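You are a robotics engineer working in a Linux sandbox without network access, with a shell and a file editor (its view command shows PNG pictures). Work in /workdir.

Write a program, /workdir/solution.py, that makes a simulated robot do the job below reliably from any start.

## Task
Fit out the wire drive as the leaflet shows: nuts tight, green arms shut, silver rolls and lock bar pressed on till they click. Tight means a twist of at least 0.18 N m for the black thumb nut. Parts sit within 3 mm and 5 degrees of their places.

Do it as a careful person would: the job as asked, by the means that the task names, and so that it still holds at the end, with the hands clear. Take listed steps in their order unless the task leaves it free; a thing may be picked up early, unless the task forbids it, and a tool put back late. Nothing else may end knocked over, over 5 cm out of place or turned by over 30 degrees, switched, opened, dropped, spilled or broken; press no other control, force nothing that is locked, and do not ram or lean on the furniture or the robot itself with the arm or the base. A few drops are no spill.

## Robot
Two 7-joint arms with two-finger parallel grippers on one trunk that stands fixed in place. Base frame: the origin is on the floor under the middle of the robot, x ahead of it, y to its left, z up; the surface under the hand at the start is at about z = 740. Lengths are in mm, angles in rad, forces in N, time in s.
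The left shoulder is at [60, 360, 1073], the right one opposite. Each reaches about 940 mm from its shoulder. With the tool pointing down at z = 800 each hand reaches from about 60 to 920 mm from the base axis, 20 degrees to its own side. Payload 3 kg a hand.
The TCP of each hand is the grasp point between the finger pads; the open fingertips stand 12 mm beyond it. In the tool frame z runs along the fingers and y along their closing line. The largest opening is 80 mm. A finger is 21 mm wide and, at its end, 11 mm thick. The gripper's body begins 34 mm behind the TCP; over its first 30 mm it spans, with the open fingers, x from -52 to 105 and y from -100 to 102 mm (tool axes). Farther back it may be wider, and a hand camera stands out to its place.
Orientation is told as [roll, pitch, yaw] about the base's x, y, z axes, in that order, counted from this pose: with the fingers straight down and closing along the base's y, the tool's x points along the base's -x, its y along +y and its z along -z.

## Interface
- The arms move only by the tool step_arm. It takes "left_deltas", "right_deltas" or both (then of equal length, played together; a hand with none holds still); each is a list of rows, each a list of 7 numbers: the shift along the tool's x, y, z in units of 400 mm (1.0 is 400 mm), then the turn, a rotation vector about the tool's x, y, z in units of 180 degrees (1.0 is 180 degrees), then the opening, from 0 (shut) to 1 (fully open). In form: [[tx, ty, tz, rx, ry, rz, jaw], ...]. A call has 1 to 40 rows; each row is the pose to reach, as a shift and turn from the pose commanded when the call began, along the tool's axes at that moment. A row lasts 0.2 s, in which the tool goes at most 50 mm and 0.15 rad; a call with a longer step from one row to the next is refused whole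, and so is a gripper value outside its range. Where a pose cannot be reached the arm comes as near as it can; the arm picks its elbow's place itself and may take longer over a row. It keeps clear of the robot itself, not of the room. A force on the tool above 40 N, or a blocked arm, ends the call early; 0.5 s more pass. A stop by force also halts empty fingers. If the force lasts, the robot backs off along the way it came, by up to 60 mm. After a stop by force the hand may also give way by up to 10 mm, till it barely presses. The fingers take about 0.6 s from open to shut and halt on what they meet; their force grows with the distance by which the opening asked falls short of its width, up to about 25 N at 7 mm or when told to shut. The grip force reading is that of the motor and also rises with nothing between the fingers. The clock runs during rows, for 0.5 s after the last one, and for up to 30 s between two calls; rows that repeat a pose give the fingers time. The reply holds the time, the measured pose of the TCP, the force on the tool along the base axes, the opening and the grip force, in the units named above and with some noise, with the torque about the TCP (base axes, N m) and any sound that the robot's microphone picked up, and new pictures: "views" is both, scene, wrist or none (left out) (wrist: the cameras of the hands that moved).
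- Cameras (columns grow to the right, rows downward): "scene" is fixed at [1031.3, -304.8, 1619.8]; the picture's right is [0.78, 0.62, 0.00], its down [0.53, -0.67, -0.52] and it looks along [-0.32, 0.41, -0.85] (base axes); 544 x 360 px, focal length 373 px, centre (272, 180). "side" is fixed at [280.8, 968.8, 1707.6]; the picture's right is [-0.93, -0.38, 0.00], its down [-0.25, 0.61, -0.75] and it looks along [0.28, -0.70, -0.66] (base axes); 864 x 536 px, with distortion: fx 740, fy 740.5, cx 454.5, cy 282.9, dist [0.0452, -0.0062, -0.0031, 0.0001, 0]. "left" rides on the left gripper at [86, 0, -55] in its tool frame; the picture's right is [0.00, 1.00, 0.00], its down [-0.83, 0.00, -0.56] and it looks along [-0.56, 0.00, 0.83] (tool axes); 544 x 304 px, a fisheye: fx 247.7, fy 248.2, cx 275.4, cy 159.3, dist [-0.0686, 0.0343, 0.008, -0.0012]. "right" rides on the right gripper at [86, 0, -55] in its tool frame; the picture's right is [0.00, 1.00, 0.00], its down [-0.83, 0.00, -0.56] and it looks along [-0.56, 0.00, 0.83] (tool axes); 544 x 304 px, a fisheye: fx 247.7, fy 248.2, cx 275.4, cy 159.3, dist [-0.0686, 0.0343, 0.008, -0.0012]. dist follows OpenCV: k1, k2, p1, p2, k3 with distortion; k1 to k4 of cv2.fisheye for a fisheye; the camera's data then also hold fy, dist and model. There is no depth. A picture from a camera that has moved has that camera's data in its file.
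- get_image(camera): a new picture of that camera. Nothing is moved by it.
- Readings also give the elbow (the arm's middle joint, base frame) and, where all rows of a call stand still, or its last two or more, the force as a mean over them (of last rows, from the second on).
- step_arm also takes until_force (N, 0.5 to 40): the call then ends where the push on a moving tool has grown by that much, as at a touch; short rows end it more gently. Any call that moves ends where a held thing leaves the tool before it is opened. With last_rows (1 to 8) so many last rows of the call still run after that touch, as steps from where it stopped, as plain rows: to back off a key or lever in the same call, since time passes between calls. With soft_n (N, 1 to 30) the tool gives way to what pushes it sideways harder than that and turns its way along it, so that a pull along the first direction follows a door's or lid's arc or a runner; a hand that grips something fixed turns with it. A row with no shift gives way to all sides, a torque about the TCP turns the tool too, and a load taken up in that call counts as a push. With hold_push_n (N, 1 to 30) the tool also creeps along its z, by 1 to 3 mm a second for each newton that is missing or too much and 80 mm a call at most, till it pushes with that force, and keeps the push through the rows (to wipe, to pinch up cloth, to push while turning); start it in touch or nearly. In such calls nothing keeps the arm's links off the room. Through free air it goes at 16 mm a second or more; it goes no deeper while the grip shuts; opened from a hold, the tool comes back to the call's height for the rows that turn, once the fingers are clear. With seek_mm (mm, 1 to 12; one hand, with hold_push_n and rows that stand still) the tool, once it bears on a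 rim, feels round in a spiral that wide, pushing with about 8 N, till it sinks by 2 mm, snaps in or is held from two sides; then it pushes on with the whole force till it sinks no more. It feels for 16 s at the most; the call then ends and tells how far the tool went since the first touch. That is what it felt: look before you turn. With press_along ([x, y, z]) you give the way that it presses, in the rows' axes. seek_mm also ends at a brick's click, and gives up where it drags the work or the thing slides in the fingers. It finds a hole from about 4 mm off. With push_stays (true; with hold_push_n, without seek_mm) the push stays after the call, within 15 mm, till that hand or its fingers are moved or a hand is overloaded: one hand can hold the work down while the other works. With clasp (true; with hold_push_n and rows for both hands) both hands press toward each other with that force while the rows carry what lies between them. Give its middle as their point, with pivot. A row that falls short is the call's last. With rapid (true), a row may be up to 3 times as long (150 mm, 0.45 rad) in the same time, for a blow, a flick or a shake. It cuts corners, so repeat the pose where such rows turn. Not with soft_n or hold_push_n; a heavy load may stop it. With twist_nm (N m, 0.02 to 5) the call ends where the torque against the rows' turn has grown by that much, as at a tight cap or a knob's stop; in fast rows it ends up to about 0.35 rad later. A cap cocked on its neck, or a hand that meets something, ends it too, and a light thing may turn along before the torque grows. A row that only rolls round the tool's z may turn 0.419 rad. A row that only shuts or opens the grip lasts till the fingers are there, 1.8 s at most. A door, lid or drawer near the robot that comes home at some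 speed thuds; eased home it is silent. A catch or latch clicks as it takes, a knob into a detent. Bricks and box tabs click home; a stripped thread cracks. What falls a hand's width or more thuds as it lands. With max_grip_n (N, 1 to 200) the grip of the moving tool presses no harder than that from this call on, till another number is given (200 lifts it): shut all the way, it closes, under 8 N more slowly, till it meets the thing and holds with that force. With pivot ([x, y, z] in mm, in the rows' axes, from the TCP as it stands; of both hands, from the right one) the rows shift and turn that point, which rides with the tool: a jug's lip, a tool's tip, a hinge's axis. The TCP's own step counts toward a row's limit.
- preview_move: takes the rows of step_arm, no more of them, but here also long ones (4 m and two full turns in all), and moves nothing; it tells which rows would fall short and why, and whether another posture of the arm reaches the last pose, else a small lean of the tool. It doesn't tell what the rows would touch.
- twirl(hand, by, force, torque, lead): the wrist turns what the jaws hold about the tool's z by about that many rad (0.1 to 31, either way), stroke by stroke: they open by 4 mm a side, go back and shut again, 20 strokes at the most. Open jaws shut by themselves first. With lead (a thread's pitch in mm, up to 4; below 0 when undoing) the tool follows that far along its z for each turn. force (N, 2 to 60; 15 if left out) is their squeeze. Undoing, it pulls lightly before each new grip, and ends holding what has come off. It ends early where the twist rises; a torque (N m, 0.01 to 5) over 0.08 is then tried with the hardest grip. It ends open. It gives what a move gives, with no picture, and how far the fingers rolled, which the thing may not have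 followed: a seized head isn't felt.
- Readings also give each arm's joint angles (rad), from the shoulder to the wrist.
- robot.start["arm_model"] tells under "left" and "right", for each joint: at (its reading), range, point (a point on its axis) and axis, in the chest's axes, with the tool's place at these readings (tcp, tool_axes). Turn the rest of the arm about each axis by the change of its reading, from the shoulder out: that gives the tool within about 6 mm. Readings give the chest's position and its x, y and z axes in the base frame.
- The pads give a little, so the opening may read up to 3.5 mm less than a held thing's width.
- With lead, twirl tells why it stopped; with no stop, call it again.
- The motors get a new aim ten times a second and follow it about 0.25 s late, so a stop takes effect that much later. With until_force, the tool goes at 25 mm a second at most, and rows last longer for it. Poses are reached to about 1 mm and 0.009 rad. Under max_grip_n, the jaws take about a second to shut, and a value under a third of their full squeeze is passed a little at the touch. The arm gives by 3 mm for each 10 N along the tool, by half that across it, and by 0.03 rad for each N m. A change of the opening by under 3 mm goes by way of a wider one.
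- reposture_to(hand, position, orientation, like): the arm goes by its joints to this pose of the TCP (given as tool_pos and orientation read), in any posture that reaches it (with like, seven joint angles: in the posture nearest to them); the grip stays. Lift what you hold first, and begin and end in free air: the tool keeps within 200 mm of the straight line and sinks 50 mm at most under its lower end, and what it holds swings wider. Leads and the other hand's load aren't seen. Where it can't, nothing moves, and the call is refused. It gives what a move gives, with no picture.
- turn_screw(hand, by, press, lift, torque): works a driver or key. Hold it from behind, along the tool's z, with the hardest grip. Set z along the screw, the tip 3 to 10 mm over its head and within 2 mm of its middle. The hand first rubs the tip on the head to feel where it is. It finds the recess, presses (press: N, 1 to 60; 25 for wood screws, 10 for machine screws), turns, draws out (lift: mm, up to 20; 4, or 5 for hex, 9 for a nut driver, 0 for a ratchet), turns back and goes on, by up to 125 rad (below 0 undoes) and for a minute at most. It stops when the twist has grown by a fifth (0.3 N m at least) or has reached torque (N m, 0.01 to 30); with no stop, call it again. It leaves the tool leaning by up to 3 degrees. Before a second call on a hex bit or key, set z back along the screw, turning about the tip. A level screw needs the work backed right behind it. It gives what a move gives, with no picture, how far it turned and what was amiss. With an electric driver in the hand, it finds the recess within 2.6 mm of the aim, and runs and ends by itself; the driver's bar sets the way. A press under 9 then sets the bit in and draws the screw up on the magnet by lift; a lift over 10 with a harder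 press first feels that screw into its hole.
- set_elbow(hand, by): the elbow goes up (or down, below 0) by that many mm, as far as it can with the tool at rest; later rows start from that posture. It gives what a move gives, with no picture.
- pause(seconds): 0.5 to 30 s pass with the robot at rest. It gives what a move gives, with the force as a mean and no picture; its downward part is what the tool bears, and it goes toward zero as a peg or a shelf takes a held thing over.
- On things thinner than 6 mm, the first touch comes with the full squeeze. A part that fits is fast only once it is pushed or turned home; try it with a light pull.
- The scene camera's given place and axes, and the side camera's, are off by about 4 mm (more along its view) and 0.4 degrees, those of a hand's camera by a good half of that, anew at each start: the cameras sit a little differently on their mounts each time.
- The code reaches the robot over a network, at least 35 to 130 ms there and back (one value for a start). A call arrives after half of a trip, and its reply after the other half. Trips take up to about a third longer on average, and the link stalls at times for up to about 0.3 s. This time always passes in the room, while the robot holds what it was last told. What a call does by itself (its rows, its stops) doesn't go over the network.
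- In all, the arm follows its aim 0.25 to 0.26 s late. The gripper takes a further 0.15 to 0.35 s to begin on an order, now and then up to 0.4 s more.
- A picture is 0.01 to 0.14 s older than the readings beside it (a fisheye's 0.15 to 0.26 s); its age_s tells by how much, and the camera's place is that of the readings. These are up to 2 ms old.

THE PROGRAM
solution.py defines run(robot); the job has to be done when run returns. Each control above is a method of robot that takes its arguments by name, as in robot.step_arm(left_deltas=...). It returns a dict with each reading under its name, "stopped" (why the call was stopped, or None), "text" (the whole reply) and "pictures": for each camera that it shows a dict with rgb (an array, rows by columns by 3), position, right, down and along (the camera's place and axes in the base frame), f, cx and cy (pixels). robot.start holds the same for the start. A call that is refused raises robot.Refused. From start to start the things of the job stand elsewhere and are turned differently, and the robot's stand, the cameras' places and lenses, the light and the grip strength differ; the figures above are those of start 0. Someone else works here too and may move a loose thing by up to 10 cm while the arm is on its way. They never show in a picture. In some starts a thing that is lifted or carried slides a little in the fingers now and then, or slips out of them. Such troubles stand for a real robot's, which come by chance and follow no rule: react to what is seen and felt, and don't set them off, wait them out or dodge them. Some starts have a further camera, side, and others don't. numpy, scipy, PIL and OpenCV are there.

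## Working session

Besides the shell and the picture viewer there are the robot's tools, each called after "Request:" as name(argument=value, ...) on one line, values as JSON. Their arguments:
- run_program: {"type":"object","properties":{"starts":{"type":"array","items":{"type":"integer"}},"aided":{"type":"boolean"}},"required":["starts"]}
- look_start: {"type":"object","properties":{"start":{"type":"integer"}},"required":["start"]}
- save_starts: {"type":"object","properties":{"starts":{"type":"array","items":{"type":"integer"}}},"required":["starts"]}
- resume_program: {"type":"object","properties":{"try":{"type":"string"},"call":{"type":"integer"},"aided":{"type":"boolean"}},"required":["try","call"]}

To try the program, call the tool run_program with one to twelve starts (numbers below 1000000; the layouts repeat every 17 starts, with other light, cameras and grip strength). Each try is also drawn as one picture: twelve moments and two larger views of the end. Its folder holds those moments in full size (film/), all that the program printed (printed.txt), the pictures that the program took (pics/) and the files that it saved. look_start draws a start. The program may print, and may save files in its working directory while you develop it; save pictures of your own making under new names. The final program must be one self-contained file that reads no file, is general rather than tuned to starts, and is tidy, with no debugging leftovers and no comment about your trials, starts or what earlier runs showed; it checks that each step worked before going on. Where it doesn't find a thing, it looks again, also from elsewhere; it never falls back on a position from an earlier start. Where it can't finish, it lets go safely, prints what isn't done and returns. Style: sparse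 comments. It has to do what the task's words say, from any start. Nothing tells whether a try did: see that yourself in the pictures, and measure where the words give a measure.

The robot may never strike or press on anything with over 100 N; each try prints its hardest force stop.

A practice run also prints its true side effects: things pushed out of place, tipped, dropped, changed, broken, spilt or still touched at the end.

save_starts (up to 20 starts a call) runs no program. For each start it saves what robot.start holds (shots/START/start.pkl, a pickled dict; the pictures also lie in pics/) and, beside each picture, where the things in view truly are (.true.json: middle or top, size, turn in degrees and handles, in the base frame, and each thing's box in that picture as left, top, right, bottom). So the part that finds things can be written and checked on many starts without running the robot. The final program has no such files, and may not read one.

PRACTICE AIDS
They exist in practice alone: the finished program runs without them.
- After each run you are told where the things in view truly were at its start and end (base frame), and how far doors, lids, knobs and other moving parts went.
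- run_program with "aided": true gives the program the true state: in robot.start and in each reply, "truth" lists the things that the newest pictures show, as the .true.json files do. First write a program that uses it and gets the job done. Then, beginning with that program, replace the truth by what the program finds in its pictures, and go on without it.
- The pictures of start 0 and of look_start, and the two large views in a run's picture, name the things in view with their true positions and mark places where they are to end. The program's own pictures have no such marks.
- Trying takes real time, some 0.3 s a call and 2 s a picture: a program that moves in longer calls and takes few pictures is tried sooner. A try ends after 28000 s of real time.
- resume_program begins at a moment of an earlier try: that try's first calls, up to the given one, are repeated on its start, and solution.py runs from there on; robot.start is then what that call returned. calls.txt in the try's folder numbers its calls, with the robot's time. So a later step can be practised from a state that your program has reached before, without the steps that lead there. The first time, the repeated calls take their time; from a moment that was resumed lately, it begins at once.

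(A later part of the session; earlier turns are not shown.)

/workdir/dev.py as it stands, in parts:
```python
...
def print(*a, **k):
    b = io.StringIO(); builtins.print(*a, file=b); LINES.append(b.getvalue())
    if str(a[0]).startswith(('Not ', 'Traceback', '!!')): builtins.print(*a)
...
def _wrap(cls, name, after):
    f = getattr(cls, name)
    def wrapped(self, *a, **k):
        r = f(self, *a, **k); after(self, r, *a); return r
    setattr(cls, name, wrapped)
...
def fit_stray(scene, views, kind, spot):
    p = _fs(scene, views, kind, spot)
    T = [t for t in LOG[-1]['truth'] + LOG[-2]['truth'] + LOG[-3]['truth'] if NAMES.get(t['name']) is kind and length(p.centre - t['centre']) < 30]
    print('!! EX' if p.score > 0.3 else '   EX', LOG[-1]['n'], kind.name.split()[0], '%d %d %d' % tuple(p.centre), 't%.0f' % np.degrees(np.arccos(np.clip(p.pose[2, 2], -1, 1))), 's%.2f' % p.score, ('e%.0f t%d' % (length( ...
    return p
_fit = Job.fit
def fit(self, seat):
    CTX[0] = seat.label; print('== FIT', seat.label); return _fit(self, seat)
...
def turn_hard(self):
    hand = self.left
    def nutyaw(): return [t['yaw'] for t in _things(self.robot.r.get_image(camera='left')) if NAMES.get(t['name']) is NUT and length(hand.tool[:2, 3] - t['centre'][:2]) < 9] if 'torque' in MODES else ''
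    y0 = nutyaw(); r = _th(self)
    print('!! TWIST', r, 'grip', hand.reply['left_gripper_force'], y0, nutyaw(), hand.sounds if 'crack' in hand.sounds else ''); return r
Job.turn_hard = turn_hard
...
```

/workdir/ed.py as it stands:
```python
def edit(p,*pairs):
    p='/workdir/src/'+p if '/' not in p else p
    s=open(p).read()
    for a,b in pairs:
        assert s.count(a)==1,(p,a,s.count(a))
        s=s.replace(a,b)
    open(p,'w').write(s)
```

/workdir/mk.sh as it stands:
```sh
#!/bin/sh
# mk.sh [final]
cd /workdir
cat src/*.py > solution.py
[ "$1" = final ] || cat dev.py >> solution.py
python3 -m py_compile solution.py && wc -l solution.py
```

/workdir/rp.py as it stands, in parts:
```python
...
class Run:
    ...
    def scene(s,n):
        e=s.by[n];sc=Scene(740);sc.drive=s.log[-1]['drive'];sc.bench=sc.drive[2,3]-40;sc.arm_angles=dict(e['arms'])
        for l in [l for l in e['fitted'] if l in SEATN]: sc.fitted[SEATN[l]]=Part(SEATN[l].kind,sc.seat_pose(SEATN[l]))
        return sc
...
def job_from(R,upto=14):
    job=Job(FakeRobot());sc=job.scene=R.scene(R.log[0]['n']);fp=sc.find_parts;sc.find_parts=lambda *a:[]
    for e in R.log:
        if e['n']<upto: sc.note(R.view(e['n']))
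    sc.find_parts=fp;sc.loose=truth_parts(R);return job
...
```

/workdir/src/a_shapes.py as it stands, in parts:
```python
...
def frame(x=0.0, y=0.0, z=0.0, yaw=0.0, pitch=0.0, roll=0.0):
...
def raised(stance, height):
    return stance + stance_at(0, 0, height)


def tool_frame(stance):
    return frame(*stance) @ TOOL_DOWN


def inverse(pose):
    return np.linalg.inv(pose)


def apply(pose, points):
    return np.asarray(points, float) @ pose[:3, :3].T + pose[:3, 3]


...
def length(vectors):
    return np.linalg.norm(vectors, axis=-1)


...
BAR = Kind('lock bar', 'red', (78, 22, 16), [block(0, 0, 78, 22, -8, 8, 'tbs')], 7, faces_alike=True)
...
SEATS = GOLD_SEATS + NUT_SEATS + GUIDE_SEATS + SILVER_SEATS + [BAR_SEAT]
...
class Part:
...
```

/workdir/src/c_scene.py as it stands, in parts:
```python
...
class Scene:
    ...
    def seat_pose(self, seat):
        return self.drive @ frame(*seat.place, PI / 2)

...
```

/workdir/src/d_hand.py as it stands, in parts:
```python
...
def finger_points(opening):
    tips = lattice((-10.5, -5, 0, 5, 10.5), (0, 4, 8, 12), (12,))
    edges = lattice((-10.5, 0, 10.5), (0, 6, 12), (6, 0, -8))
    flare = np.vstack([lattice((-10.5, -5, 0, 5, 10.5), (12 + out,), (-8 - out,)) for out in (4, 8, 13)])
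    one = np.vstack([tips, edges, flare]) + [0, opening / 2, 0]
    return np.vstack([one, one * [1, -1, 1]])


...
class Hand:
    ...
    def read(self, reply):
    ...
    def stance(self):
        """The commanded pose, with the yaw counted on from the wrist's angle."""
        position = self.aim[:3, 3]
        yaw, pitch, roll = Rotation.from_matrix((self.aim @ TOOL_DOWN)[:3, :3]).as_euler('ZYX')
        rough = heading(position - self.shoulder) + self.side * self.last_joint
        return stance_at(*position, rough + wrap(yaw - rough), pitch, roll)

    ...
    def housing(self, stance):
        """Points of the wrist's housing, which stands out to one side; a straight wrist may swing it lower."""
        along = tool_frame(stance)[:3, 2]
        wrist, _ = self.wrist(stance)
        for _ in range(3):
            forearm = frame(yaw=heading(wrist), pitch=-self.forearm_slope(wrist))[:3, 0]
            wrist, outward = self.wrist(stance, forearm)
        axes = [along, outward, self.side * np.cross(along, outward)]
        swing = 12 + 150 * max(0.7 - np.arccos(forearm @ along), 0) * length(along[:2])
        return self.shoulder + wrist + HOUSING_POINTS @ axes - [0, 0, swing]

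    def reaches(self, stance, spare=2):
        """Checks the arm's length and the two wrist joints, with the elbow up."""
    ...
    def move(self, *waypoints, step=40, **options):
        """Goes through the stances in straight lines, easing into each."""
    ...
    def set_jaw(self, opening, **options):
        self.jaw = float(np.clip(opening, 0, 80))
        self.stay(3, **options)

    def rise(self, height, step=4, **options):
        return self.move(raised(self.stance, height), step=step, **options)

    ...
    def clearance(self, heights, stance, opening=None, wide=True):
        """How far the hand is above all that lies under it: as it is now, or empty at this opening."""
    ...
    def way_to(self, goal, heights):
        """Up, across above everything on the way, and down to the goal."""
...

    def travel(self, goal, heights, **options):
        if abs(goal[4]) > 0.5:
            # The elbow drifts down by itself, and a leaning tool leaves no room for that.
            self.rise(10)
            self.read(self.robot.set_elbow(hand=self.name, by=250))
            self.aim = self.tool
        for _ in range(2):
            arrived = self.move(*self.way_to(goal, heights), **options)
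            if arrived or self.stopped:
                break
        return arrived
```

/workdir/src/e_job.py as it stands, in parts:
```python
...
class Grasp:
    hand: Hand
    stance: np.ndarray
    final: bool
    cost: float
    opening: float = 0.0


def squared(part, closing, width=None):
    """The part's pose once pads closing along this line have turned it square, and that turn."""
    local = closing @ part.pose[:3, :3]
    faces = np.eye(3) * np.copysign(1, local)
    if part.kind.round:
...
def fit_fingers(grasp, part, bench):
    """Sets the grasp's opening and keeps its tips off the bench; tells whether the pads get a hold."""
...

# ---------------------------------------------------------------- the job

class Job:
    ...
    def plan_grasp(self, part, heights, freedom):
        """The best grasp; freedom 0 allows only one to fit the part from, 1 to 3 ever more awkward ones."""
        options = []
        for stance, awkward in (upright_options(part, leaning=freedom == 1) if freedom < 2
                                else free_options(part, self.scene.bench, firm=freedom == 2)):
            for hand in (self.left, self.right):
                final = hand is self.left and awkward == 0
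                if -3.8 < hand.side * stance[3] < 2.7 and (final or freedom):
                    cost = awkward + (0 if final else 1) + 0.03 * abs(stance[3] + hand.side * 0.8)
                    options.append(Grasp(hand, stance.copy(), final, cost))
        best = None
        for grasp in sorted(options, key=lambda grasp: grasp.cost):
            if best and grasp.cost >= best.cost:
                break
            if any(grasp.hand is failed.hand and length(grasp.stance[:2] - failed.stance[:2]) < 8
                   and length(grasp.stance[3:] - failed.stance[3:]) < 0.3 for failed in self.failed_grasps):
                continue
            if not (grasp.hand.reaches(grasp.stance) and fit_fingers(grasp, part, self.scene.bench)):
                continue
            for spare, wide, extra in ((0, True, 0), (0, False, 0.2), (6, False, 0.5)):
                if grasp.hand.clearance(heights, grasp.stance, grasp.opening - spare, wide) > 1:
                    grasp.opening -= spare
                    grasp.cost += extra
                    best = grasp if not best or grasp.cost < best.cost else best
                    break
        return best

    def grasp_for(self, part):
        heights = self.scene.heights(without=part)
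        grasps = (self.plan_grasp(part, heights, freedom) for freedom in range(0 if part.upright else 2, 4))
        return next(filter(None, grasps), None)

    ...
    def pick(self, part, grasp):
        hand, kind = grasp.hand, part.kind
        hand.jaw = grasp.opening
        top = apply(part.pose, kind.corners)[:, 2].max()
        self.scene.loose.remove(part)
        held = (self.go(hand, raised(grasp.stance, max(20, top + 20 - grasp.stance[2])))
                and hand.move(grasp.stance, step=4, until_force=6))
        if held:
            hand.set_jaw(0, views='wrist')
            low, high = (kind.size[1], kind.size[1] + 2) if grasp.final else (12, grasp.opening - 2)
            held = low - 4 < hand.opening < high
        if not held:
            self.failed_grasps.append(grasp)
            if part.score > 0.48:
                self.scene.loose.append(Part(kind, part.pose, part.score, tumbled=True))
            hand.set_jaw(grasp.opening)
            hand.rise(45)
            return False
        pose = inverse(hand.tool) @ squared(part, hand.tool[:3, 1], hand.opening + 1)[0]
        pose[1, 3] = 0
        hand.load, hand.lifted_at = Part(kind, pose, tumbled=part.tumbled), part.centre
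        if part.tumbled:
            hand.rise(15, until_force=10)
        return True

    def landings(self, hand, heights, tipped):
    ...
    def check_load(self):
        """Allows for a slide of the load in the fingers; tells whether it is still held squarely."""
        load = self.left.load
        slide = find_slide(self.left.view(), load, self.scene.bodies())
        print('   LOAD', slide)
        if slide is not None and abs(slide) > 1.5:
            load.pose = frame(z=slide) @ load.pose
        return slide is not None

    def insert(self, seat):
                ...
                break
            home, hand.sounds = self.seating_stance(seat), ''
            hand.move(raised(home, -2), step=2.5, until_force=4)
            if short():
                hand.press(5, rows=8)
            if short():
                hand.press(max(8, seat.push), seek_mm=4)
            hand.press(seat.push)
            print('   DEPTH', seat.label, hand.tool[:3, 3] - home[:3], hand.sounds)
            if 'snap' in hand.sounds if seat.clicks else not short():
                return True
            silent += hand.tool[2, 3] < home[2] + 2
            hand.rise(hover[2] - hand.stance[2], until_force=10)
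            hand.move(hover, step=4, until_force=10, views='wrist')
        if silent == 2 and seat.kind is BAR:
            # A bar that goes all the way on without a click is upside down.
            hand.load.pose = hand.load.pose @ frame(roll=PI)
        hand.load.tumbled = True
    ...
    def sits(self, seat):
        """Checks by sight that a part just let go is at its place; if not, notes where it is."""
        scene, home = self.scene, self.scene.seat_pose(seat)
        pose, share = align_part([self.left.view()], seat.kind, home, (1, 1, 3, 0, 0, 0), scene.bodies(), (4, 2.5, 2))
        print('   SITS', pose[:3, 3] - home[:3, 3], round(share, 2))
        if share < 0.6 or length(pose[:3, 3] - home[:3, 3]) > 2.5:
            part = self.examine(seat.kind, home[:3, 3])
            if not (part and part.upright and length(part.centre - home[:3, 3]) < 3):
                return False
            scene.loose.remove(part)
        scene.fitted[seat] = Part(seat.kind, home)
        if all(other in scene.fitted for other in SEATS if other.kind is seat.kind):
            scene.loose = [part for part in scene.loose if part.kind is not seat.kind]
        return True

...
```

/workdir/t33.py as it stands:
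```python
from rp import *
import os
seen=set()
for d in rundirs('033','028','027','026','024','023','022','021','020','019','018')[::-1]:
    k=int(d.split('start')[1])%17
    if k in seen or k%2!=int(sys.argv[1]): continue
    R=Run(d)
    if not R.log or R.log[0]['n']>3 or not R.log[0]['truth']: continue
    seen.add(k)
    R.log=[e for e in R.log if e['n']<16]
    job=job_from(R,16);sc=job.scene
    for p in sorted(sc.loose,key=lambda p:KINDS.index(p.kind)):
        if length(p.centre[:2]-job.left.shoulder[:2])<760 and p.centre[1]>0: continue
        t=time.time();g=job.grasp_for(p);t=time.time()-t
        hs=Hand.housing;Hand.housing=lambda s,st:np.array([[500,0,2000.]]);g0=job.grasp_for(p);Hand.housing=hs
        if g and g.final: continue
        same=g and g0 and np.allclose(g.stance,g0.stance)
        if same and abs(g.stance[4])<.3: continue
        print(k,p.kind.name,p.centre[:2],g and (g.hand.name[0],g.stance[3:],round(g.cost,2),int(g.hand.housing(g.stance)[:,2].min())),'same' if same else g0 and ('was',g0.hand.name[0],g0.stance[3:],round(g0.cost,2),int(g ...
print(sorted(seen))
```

View /workdir/v/a.png

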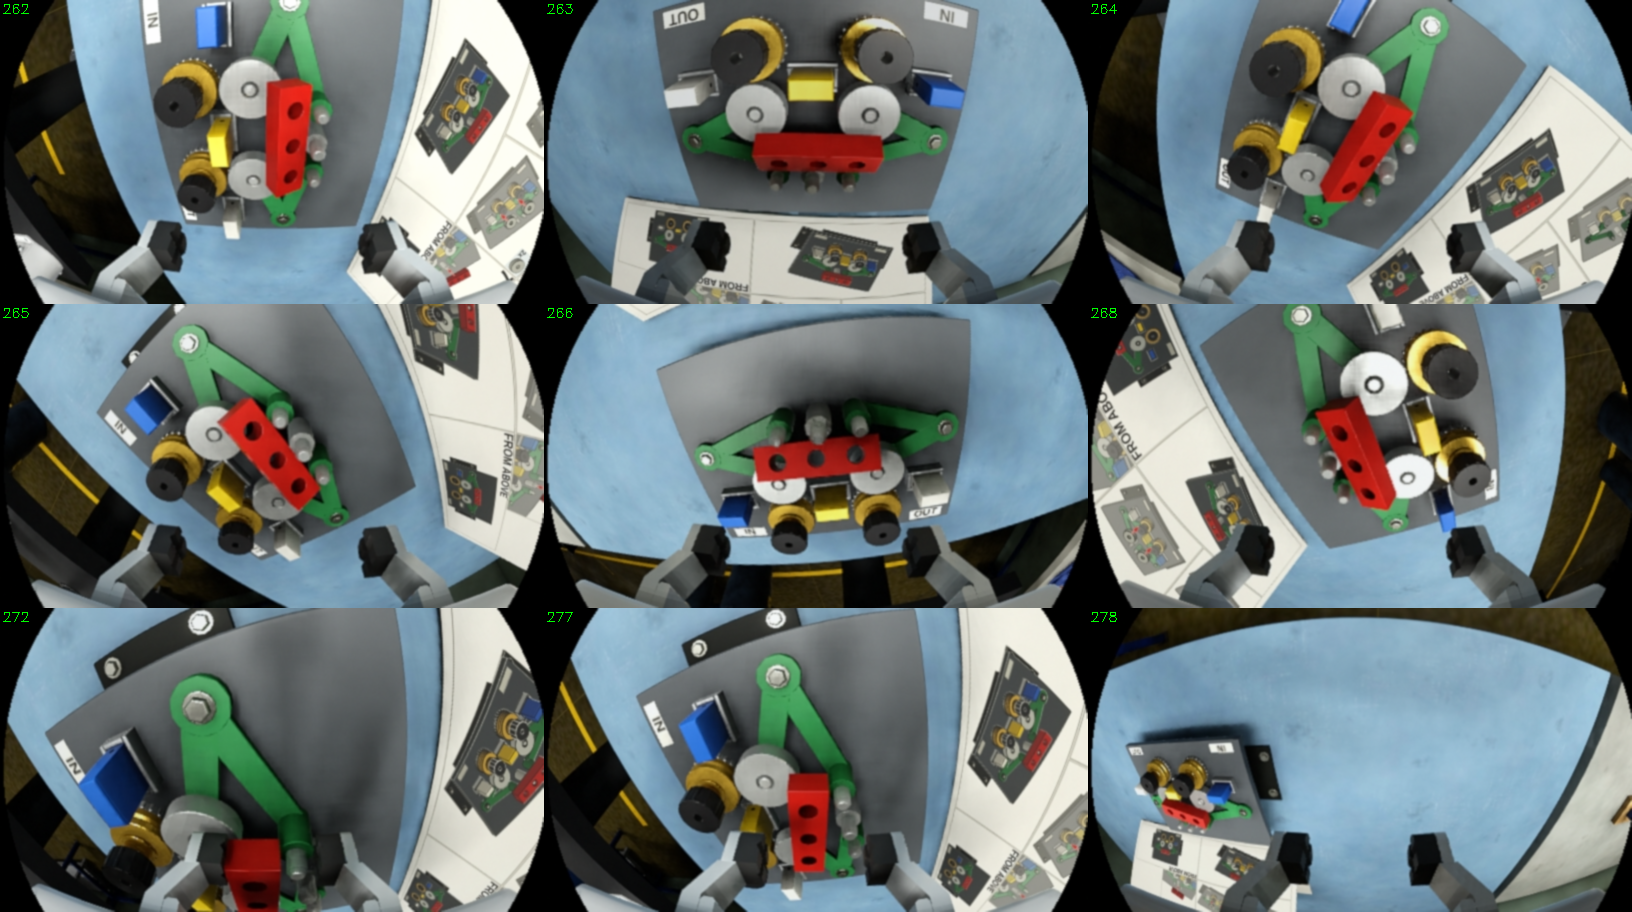

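```bash
cd /workdir && cat > e.py <<'E'
from ed import edit
edit('d_hand.py',
("(-8 - out,)) for out in (4, 8, 13)])","(-3 - out,)) for out in (4, 8, 13)])"),
("swing = 12 + 150","swing = 18 + 150"),
('''    def travel(self, goal, heights, **options):
        if abs(goal[4]) > 0.5:
            # The elbow drifts down by itself, and a leaning tool leaves no room for that.
            self.rise(10)
            self.read(self.robot.set_elbow(hand=self.name, by=250))
            self.aim = self.tool
''','''    def lift_elbow(self):
        self.read(self.robot.set_elbow(hand=self.name, by=250))
        self.aim = self.tool

    def travel(self, goal, heights, **options):
        if abs(goal[4]) > 0.5:
            # The elbow drifts down by itself, and a leaning tool leaves no room for that.
            self.rise(10)
            self.lift_elbow()
            self.move(*self.way_to(raised(goal, 30), heights))
            self.lift_elbow()
'''))
edit('e_job.py',
('''    opening: float = 0.0

''','''    opening: float = 0.0

    def resembles(self, other):
        own, theirs = tool_frame(self.stance), tool_frame(other.stance)
        return length(own[:2, 3] - theirs[:2, 3]) < 8 and np.abs((own * theirs)[:3, 1:3].sum(0)).min() > 0.955

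'''),
('''# ---------------------------------------------------------------- the job
''','''def shuts_freely(grasp, part, heights):
    """Whether the part is all that the fingers meet as they shut."""
    closing = tool_frame(grasp.stance)[:3, 1]
    width = np.ptp(apply(squared(part, closing)[0], part.kind.corners) @ closing)
    return all(grasp.hand.clearance(heights, grasp.stance, opening, wide=False) > 1
               for opening in np.arange(width + 2, grasp.opening - 6, 12))


# ---------------------------------------------------------------- the job
'''),
('''            if any(grasp.hand is failed.hand and length(grasp.stance[:2] - failed.stance[:2]) < 8
                   and length(grasp.stance[3:] - failed.stance[3:]) < 0.3 for failed in self.failed_grasps):
                continue
            if not (grasp.hand.reaches(grasp.stance) and fit_fingers(grasp, part, self.scene.bench)):
                continue
''','''            if not (grasp.hand.reaches(grasp.stance) and not any(map(grasp.resembles, self.failed_grasps))
                    and fit_fingers(grasp, part, self.scene.bench) and shuts_freely(grasp, part, heights)):
                continue
'''),
('''            low, high = (kind.size[1], kind.size[1] + 2) if grasp.final else (12, grasp.opening - 2)
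            held = low - 4 < hand.opening < high
        if not held:
            self.failed_grasps.append(grasp)
            if part.score > 0.48:
                self.scene.loose.append(Part(kind, part.pose, part.score, tumbled=True))
            hand.set_jaw(grasp.opening)
            hand.rise(45)
            return False
        pose = inverse(hand.tool) @ squared(part, hand.tool[:3, 1], hand.opening + 1)[0]
        pose[1, 3] = 0
        hand.load, hand.lifted_at = Part(kind, pose, tumbled=part.tumbled), part.centre
        if part.tumbled:
            hand.rise(15, until_force=10)
        return True
''','''            held = any(-4 < hand.opening - width < 2 for width in (kind.size[1:2] if grasp.final else kind.size))
        if held:
            pose = inverse(hand.tool) @ squared(part, hand.tool[:3, 1], hand.opening + 1)[0]
            pose[1, 3] = 0
            hand.load, hand.lifted_at = Part(kind, pose, tumbled=part.tumbled), part.centre
            if part.tumbled:
                hand.rise(15, until_force=12)
                held = not hand.stopped
        if not held:
            hand.load = None
            self.failed_grasps.append(grasp)
            if part.score > 0.48:
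                self.scene.loose.append(Part(kind, part.pose, part.score, tumbled=True))
            hand.set_jaw(grasp.opening)
            hand.rise(45, until_force=12)
        return held
'''))
E
python3 e.py; ./mk.sh; echo; grep -h "pick>set_jaw>stay {'views" runs/0{27,28,33,37}_*/log.txt | grep -o " j[0-9.]*" | tr -d ' j' | python3 -c "
import sys,collections
c=collections.Counter(round(float(x)) for x in sys.stdin);print(sorted(c.items()))"; echo; grep -h "pick>rise>move {'until_force" runs/0{27,28,33,37}_*/log.txt | grep -c .;  grep "pick>rise>move {'until_force" runs/0{27,28,33,37}_*/log.txt | grep stopped | cut -c1-230; cat t29.py
```

```text
1845 solution.py

[(0, 7), (10, 1), (11, 75), (12, 9), (15, 1), (16, 2), (21, 27), (22, 55), (23, 16), (24, 4), (25, 3), (26, 12), (27, 55), (28, 1), (29, 2), (32, 1), (33, 2), (37, 1), (38, 41), (39, 69)]

120
runs/028_start210/log.txt:#223 998 r fit>fit>fetch>pick>rise>move {'until_force': 10} p[826.5, -58.7, 792.7] o[0.136, -0.105, -0.516] j28.0 F[3.3, 0.4, 0.5] stopped in row 3 (right hand): the force on the tool changed by as much a
runs/037_start234/log.txt:#273 1233 l fit>fit>fetch>pick>rise>move {'until_force': 10} p[770.1, 82.3, 814.1] o[0.004, 0.0, -1.848] j36.9 F[4.7, -1.4, -1.7] E1170 stopped in row 3 (left hand): the force on the tool changed by as mu
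runs/037_start234/log.txt:#375 1855 r fit>fit>fetch>pick>rise>move {'until_force': 10} p[767.8, 74.7, 828.6] o[0.004, -0.304, 1.045] j0.0 F[1.0, -0.5, 4.5] E1132 stopped in row 3 (right hand): the force on the tool changed by as m
from rp import *
R=Run('026_start35');job=job_from(R);sc=job.scene
sc.loose=[]
for xy in ((790,180),(790,179),(700,180),(760,-80),(640,50),(852,50)):
  for nm,ly in (('up',LYING[0]),('down',LYING[1])):
    part=Part(NUT,laid_down(NUT,frame(*xy,0)@ly,sc.bench),tumbled=True);sc.loose=[part]
    t=time.time();g=job.grasp_for(part);print(xy,nm,g and (g.hand.name,g.stance,round(g.cost,1)),round(time.time()-t))
```

```bash
cd /workdir && export OMP_NUM_THREADS=1 OPENBLAS_NUM_THREADS=1; cat > t34.py <<'E'
from rp import *
R=Run('037_start234');job=job_from(R);sc=job.scene
sc.arm_angles={1:0,-1:0}
sc.fitted={s:Part(s.kind,sc.seat_pose(s)) for s in SEATS[:-1]}
for pose in (frame(759,54,805,np.radians(-91),0,np.radians(30)),frame(759,54,805,np.radians(-91),0,np.radians(-30)),frame(753,49,806,np.radians(-105)),frame(780,50,825.6,np.radians(-70)),frame(805,50,788,np.radians(-90)),frame(680,-45,788,0.3)):
    part=Part(BAR,pose,tumbled=True);sc.loose=[part]
    t=time.time();g=job.grasp_for(part);print(pose[:3,3],g and (g.hand.name,g.stance,round(g.opening),round(g.cost,1)),round(time.time()-t),flush=True)
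E
sed -i 's/        if length(p.centre\[:2\]-job.left.shoulder\[:2\])<760 and p.centre\[1\]>0: continue//; s/^        hs=Hand.housing.*/        g0=g/; s/        if same and abs(g.stance\[4\])<.3: continue/        if g and g.hand is job.right and g.cost<1.2: continue/' t33.py
(python3 t33.py 0 > o0.txt 2>&1; python3 t34.py >> o0.txt 2>&1) & (python3 t33.py 1 > o1.txt 2>&1; python3 t29.py >> o1.txt 2>&1); wait; cat o0.txt o1.txt | sed 's/np.float64//; s/array//'
```

```text
0 thumb nut [898. 238.] ('l', ([-0.17, -0.35,  0.  ]), (1.37), 846) same 1.0s
0 blue guide [817. 384.] ('l', ([-1.03,  0.  ,  0.  ]), (1.02), 913) same 1.0s
0 yellow guide [809. 328.] ('l', ([-1.12,  0.  ,  0.  ]), (1.02), 913) same 1.0s
0 white guide [745. 261.] ('l', ([-0.98,  0.  ,  0.  ]), (1.02), 913) same 1.0s
0 lock bar [ 821. -116.] ('r', ([ 1.19, -0.2 ,  0.  ]), (1.21), 883) same 1.0s
14 gold roll [649. 187.] ('l', ([-0.87, -0.2 ,  0.  ]), (1.2), 869) same 1.1s
14 blue guide [827. 383.] ('l', ([0., 0., 0.]), (1.13), 913) same 0.9s
14 yellow guide [847. 204.] ('l', ([ 0.49, -0.1 , -0.15]), (1.67), 888) same 1.2s
14 white guide [828. 263.] ('l', ([0.42, 0.  , 0.  ]), (1.54), 913) same 1.1s
16 yellow guide [944. 286.] ('l', ([-1.03, -0.56,  0.45]), (2.25), 766) same 1.4s
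16 lock bar [ 831. -168.] ('r', ([1.9, 0.2, 0. ]), (1.53), 872) same 2.0s
8 white guide [830. 233.] ('l', ([-0.05,  0.  ,  0.  ]), (1.13), 913) same 0.9s
8 lock bar [ 814. -181.] ('r', ([ 1.57,  0.  , -0.15]), (1.25), 876) same 1.3s
4 blue guide [738. 427.] ('l', ([-1.15,  0.  ,  0.  ]), (1.02), 913) same 0.7s
4 yellow guide [785. 269.] ('l', ([-1.15,  0.  ,  0.  ]), (1.02), 913) same 0.8s
2 yellow guide [911. 292.] ('l', ([-0.47, -0.35,  0.15]), (1.69), 846) same 0.7s
10 white guide [849. 279.] ('l', ([-0.1,  0. ,  0. ]), (1.13), 913) same 0.6s
10 lock bar [ 898. -193.] ('r', ([ 0.91, -0.56,  0.  ]), (3.26), 845) same 3.5s
6 blue guide [861. 351.] ('l', ([-2.09,  0.1 ,  0.  ]), (1.15), 894) same 0.9s
[0, 2, 4, 6, 8, 10, 12, 14, 16]
[759.  54. 805.] ('right', ([759.  ,  54.  , 823.93,   2.6 ,   0.5 ,   0.  ]), 80, (3.2)) 10
[759.  54. 805.] ('left', ([759.73,  95.99, 816.  ,  -1.59,  -0.1 ,   0.  ]), 41, (3.3)) 8
[753.  49. 806.] ('right', ([742.13,   8.43, 817.  ,   1.31,   0.  ,   0.  ]), 36, (2.7)) 29
[780.   50.  825.6] ('left', ([780.  ,  50.  , 832.6 ,  -1.22,   0.  ,   0.  ]), 36, (1.0)) 1
[805.  50. 788.] ('left', ([805.  ,  74.  , 799.  ,   0.73,   0.  ,   0.  ]), 76, (2.7)) 9
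[680. -45. 788.] ('right', ([657.07, -52.09, 795.  ,   0.3 ,   0.  ,   0.  ]), 36, (1.3)) 1
7 white guide [747. 248.] ('l', ([-1.45,  0.  ,  0.  ]), (1.03), 913) same 1.0s
7 lock bar [ 907. -193.] ('r', ([ 0.96, -0.56,  0.  ]), (2.04), 856) same 1.9s
13 yellow guide [939. 241.] ('l', ([2.48, 1.1 , 0.  ]), (3.28), 814) same 2.5s
13 white guide [806. 202.] ('l', ([-1.33,  0.  ,  0.  ]), (1.23), 913) same 0.9s
1 thumb nut [841. 194.] ('l', ([-2.09,  0.1 ,  0.  ]), (1.14), 887) same 0.8s
1 yellow guide [769. 263.] ('l', ([-1.31,  0.  ,  0.  ]), (1.03), 913) same 0.8s
1 white guide [825. 296.] ('l', ([0.03, 0.  , 0.  ]), (1.14), 913) same 1.0s
3 yellow guide [732. 337.] ('l', ([-1.33,  0.  ,  0.  ]), (1.03), 913) same 1.1s
3 white guide [798. 214.] ('l', ([-1.38,  0.  ,  0.  ]), (1.03), 913) same 0.9s
15 blue guide [860. 417.] ('l', ([-2.06,  0.1 ,  0.  ]), (1.15), 894) same 0.9s
11 blue guide [724. 355.] ('l', ([-0.98,  0.  ,  0.  ]), (1.02), 913) same 0.8s
11 yellow guide [775. 234.] ('l', ([-0.99,  0.  ,  0.  ]), (1.02), 913) same 0.7s
9 white guide [861. 286.] ('l', ([ 0.09, -0.1 ,  0.  ]), (1.24), 896) same 0.7s
9 lock bar [ 883. -206.] ('r', ([-0.74, -0.56,  0.  ]), (1.98), 799) same 1.6s
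5 thumb nut [864. 200.] ('l', ([ 0.7 , -0.1 , -0.15]), (1.57), 878) same 2.3s
5 yellow guide [837. 324.] ('l', ([0.07, 0.  , 0.  ]), (1.14), 913) same 0.7s
5 white guide [848. 261.] ('l', ([-0.42,  0.  ,  0.  ]), (1.12), 913) same 0.8s
[1, 3, 5, 7, 9, 11, 13, 15]
(790, 180) up ('left', ([790.  , 180.  , 759.7 ,  -1.57,   0.  ,   0.  ]), (0.2)) 0
(790, 180) down ('left', ([790.  , 185.  , 766.2 ,   1.57,   1.  ,   0.  ]), (4.8)) 22
(790, 179) up ('left', ([790.  , 184.  , 761.2 ,  -1.57,  -0.1 ,   0.  ]), (2.4)) 15
(790, 179) down ('left', ([790.  , 184.  , 761.2 ,  -1.57,  -0.5 ,   0.  ]), (5.7)) 19
(700, 180) up ('left', ([700.  , 180.  , 759.7 ,  -1.57,   0.  ,   0.  ]), (0.2)) 0
(700, 180) down ('left', ([700.  , 185.  , 766.2 ,   1.57,   1.  ,   0.  ]), (4.8)) 22
(760, -80) up ('right', ([760.  , -80.  , 759.7 ,   1.57,   0.  ,   0.  ]), (1.2)) 1
(760, -80) down ('right', ([760.  , -85.  , 766.2 ,  -1.57,   1.  ,   0.  ]), (4.8)) 19
(640, 50) up ('left', ([635.  ,  50.  , 756.27,   0.  ,  -0.3 ,   0.  ]), (2.4)) 25
(640, 50) down ('right', ([635.  ,  50.  , 757.6 ,   3.14,   0.8 ,   0.  ]), (6.1)) 4
(852, 50) up None 28
(852, 50) down None 18
```

```bash
cd /workdir && cat > e.py <<'E'
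from ed import edit
edit('e_job.py',
("        print('   LOAD', slide)\n",""),
("            print('   DEPTH', seat.label, hand.tool[:3, 3] - home[:3], hand.sounds)\n",""),
("        print('   SITS', pose[:3, 3] - home[:3, 3], round(share, 2))\n",""))
edit('./dev.py',("_fit = Job.fit\n","""_sl = find_slide
def find_slide(*a):
    r = _sl(*a); print('   LOAD', r); return r
_wrap(Job, 'sits', lambda job, r, seat: print('   SITS' if r else '!! NOT SITTING', seat.label))
_fit = Job.fit
"""),
("print('!! TWIST'","print('   TWIST'"),
("print('!! EX' if p.score > 0.3 else '   EX'","print('!! EX' if p.score > 0.3 and (not T or length(p.centre - T[0]['centre']) > 3 or p.score < 0.6) else '   EX'"))
E
python3 e.py; ./mk.sh; cat src/b_vision.py
```

```text
1846 solution.py


# ---------------------------------------------------------------- pictures

# The bench's light blue as log(R/G), log(B/G); each camera's cast is measured against it.
BENCH_TINT = np.array([-0.21, 0.13])


class Camera:
    """A hand's fisheye camera; mount is its pose in the tool frame."""

    def __init__(self, picture, tool):
        self.focal = np.array([picture['f'], picture.get('fy', picture['f'])])
        self.centre = np.array([picture['cx'], picture['cy']])
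        self.distortion = np.asarray(picture['dist'], float)
        pose = frame(*picture['position'])
        pose[:3, :3] = Rotation.from_matrix(
            np.array([picture['right'], picture['down'], picture['along']]).T).as_matrix()
        self.mount = inverse(tool) @ pose
        self.bench_tint = None
        self.shape = picture['rgb'].shape[:2]
        self.pixels = np.indices(self.shape)[::-1].transpose(1, 2, 0)
        self.rays = self.rays_through(self.pixels)
        self.in_lens = length(self.pixels - self.centre) < 255

    def bend(self, angle):
        return angle * np.polyval([*self.distortion[::-1], 1], angle ** 2)

    def rays_through(self, pixels):
        flat = (pixels - self.centre) / self.focal
        radius = length(flat) + 1e-9
        table = np.linspace(0, 1.5, 600)
        angle = np.interp(radius, self.bend(table), table)
        return np.concatenate([flat * (np.sin(angle) / radius)[..., None],
                               np.cos(angle)[..., None]], -1)

    def project(self, points):
        radius = length(points[..., :2]) + 1e-9
        angle = np.minimum(np.arctan2(radius, points[..., 2]), 1.6)
        return points[..., :2] * (self.bend(angle) / radius)[..., None] * self.focal + self.centre


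class View:
    def __init__(self, camera, rgb, tool, opening):
        self.camera, self.tool = camera, tool
        self.image = cv2.GaussianBlur(rgb.astype(np.float32), (0, 0), 0.7)
        own = np.zeros(camera.shape, np.uint8)
        for side in (1, -1):
            pad = lattice((-11, 11), (0, 13), (-9, 13))
            root = np.r_[lattice((-11, 11), (6, 13), (-8,)), lattice((-13, 13), (10, 27), (-22, -34))]
            for piece in (pad, root):
                self.paint(own, apply(tool, (piece + [0, opening / 2 - 0.5, 0]) * [1, side, 1]))
        self.clear = camera.in_lens & (grow(own, 2) == 0)
        self.clear[int(0.9 * camera.shape[0]):] = False

    @property
    def pose(self):
        return self.tool @ self.camera.mount

    @property
    def eye(self):
        return self.pose[:3, 3]

    @cached_property
    def dots(self):
        """How much darker than their surroundings small spots are."""
        depth = cv2.morphologyEx(np.log(self.image.mean(2) + 3), cv2.MORPH_BLACKHAT, np.ones((11, 11)))
        return grow(depth, 2) * self.clear

    def project(self, points):
        return self.camera.project(apply(inverse(self.pose), points))

    def on_level(self, pixels, z):
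        rays = self.camera.rays_through(np.asarray(pixels, float)) @ self.pose[:3, :3].T
        return self.eye + rays * ((z - self.eye[2]) / np.minimum(rays[..., 2:], -1e-3))

    def sample(self, image, points):
        """The image's values where the points are seen, 0 outside the picture."""
        pixels = self.project(points)
        return ndimage.map_coordinates(image, np.moveaxis(pixels, -1, 0)[::-1], order=0)

    def paint(self, canvas, points, origin=0):
        hull = cv2.convexHull(np.round((self.project(points) - origin) * 16).astype(np.int32))
        cv2.fillConvexPoly(canvas, hull, 1, shift=4)

    def cover(self, bodies):
        canvas = np.zeros(self.camera.shape, np.uint8)
        for shapes, pose in bodies:
            for shape in shapes:
                sides = [shape.corners]
                if length(shape.sides).max() > 50:
                    steps = np.tile(shape.sides, (2, 1)) @ np.eye(2, 3)
                    sides = [shape.corners + steps * k / 6 for k in range(6)]
                self.paint(canvas, apply(pose, np.vstack(sides)))
        return canvas

    def colours(self):
        """Masks by colour name; shadows keep the bench's tint, so they count as bench."""
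        logs = np.log(self.image + 3)
        tint = np.dstack([logs[..., 0] - logs[..., 1], logs[..., 2] - logs[..., 1]])
        light = self.image.mean(2)
        if self.camera.bench_tint is None:
            lit = tint[self.clear & (light > np.percentile(light, 50))]
            lit = lit[lit[:, 1] - lit[:, 0] > np.percentile(lit[:, 1] - lit[:, 0], 95) - 0.12]
            self.camera.bench_tint = np.median(lit, 0)
        white = self.camera.bench_tint - BENCH_TINT
        red, blue = np.moveaxis(tint - white, 2, 0)
        soft = cv2.GaussianBlur(tint, (0, 0), 0.8) - white
        blueness = soft @ BENCH_TINT / (BENCH_TINT @ BENCH_TINT)
        masks = {'bench': (blueness > 0.5) & (length(soft - BENCH_TINT) < 0.22) & (light > 8)}
        lit = light[masks['bench'] & self.clear]
        level = np.percentile(lit, 60) if lit.size > 500 else np.percentile(light, 80)
        bright = self.image.max(2) > 0.2 * level
        masks['red'] = bright & (red > 0.5) & (blue > -0.5 * red)
        masks['blue'] = bright & (blue - red > 0.8) & (blue > 0.15)
        masks['green'] = bright & (red < -0.28) & (blue < -0.2)
        masks['yellow'] = bright & (blue < -0.24) & (red > -0.13) & ~masks['red']
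        grey = (blueness <= 0.5) & ~(masks['red'] | masks['green'] | masks['yellow'])
        masks['dark'], masks['pale'] = grey & (light < 0.72 * level), grey & (light > 0.52 * level)
        glare = masks['pale'] & (self.image[..., :2].min(2) > min(215, 1.25 * level))
        creamy = (self.image[..., :2].min(2) > 225) & (np.maximum(blue, tint[..., 1]) < -0.08)
        masks['gold'] = ndimage.binary_propagation(masks['yellow'] | creamy, mask=glare)
        return {name: mask & self.clear for name, mask in masks.items()}


def grow(mask, radius):
    size = 2 * radius + 1
    return cv2.dilate(mask.astype(np.uint8) if mask.dtype == bool else mask,
                      cv2.getStructuringElement(cv2.MORPH_ELLIPSE, (size, size)))


def hidden(points, eye, bodies):
    result = np.zeros(len(points), bool)
    for shapes, pose in bodies:
        back = inverse(pose)
        local, local_eye = apply(back, points), apply(back, eye)
        for shape in shapes:
            if shape.solid:
                result |= shape.hides(local, local_eye)
    return result


def nearest_edges(image, pixels, normals, reach):
    """Offset and strength of the clearest edge along each normal."""
    steps = np.arange(-reach - 1, reach + 1.01, 0.5)
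    profile = 0
    for aside in (-1, 0, 1):
        start = pixels + aside * normals[:, ::-1] * [-1, 1]
        where = (start[:, None] + normals[:, None] * steps[:, None]).astype(np.float32)
        profile = profile + cv2.remap(image, where[..., 0], where[..., 1], cv2.INTER_CUBIC) / 3
    slope = length(profile[:, 2:] - profile[:, :-2])
    before, here, after = slope[:, :-2], slope[:, 1:-1], slope[:, 2:]
    steps = steps[2:-2]
    merit = np.sqrt(here) * ((here >= after) & (here > before)) * np.exp(-(steps / reach) ** 2)
    best = np.arange(len(pixels)), merit.argmax(1)
    curve = np.minimum(before[best] - 2 * here[best] + after[best], -1e-6)
    offset = steps[best[1]] + 0.5 * np.clip(0.5 * (before[best] - after[best]) / curve, -0.5, 0.5)
    return offset, here[best] * (merit[best] > 0)


def match_edges(view, bodies, others, reach):
    """Pairs model edge points with picture edges: body index, point, pixel, normal, weight."""
    index, local, world = [], [], []
    for k, (shapes, pose) in enumerate(bodies):
        spacing = max(1.5, length(view.eye - pose[:3, 3]) / 90)
        for shape in shapes:
            rows = shape.edge_points(apply(inverse(pose), view.eye), spacing)
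            ends = np.stack([apply(pose, rows[:, :3]), apply(pose, rows[:, :3] + rows[:, 3:])], 1)
            seen = view.sample(view.clear, ends[:, 0])
            seen[seen] = ~hidden(ends[seen, 0], view.eye, bodies + others)
            index += [k] * seen.sum()
            local.append(rows[seen, :3])
            world.append(ends[seen])
    if len(index) < 8:
        return None
    pixels = view.project(np.vstack(world))
    along = pixels[:, 1] - pixels[:, 0]
    normals = along[:, ::-1] * [1, -1] / (length(along)[:, None] + 1e-9)
    offset, strength = nearest_edges(view.image, pixels[:, 0], normals, reach)
    return (np.array(index), np.vstack(local), pixels[:, 0] + normals * offset[:, None], normals,
            np.clip((strength - 2) / 10, 0, 1))


def align(views, model, slack, reaches, others=()):
    """Fits the parameters of model(x) -> bodies to the edges in the views.

    The parameters start at 0 and slack tells how far each may be off. Returns them with
    the share of the model's edges that lie on an edge of the pictures.
    """
    x, share = np.zeros(len(slack)), 0.0
    for reach in reaches:
        bodies = model(x)
        matches = [(view, match_edges(view, bodies, list(others), reach)) for view in views]
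        matches = [(view, match) for view, match in matches if match]
        if not matches:
            return x, 0.0

        def misses(x):
            poses = np.array([pose for _, pose in model(x)])
            result = []
            for view, (index, points, pixels, normals, _) in matches:
                world = np.einsum('nij,nj->ni', poses[index, :3, :3], points) + poses[index, :3, 3]
                result.append(((view.project(world) - pixels) * normals).sum(1))
            return np.concatenate(result)

        def residuals(x):
            miss = misses(x) / scale
            return np.r_[weights * scale * np.sign(miss) * np.sqrt(np.log1p(miss ** 2)), x / slack]

        weights, scale = np.concatenate([match[4] for _, match in matches]), reach / 4
        x = least_squares(residuals, x, x_scale=slack, max_nfev=8).x
        share = np.mean((np.abs(misses(x)) < 1) * np.minimum(1, 3 * weights))
    model(x)
    return x, share


def align_part(views, kind, pose, slack, others, reaches=(5, 3, 2), axes=np.eye(3)):
    """Fits one part; slack gives its play along and about the axes. Returns pose and share."""
    free = np.flatnonzero(slack)

    def placed(x):
        return turned(pose, *(x @ np.eye(6)[free]).reshape(2, 3) @ axes.T)

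    x, share = align(views, lambda x: [(kind.shapes, placed(x))], np.array(slack, float)[free], reaches, others)
    return placed(x), share
```

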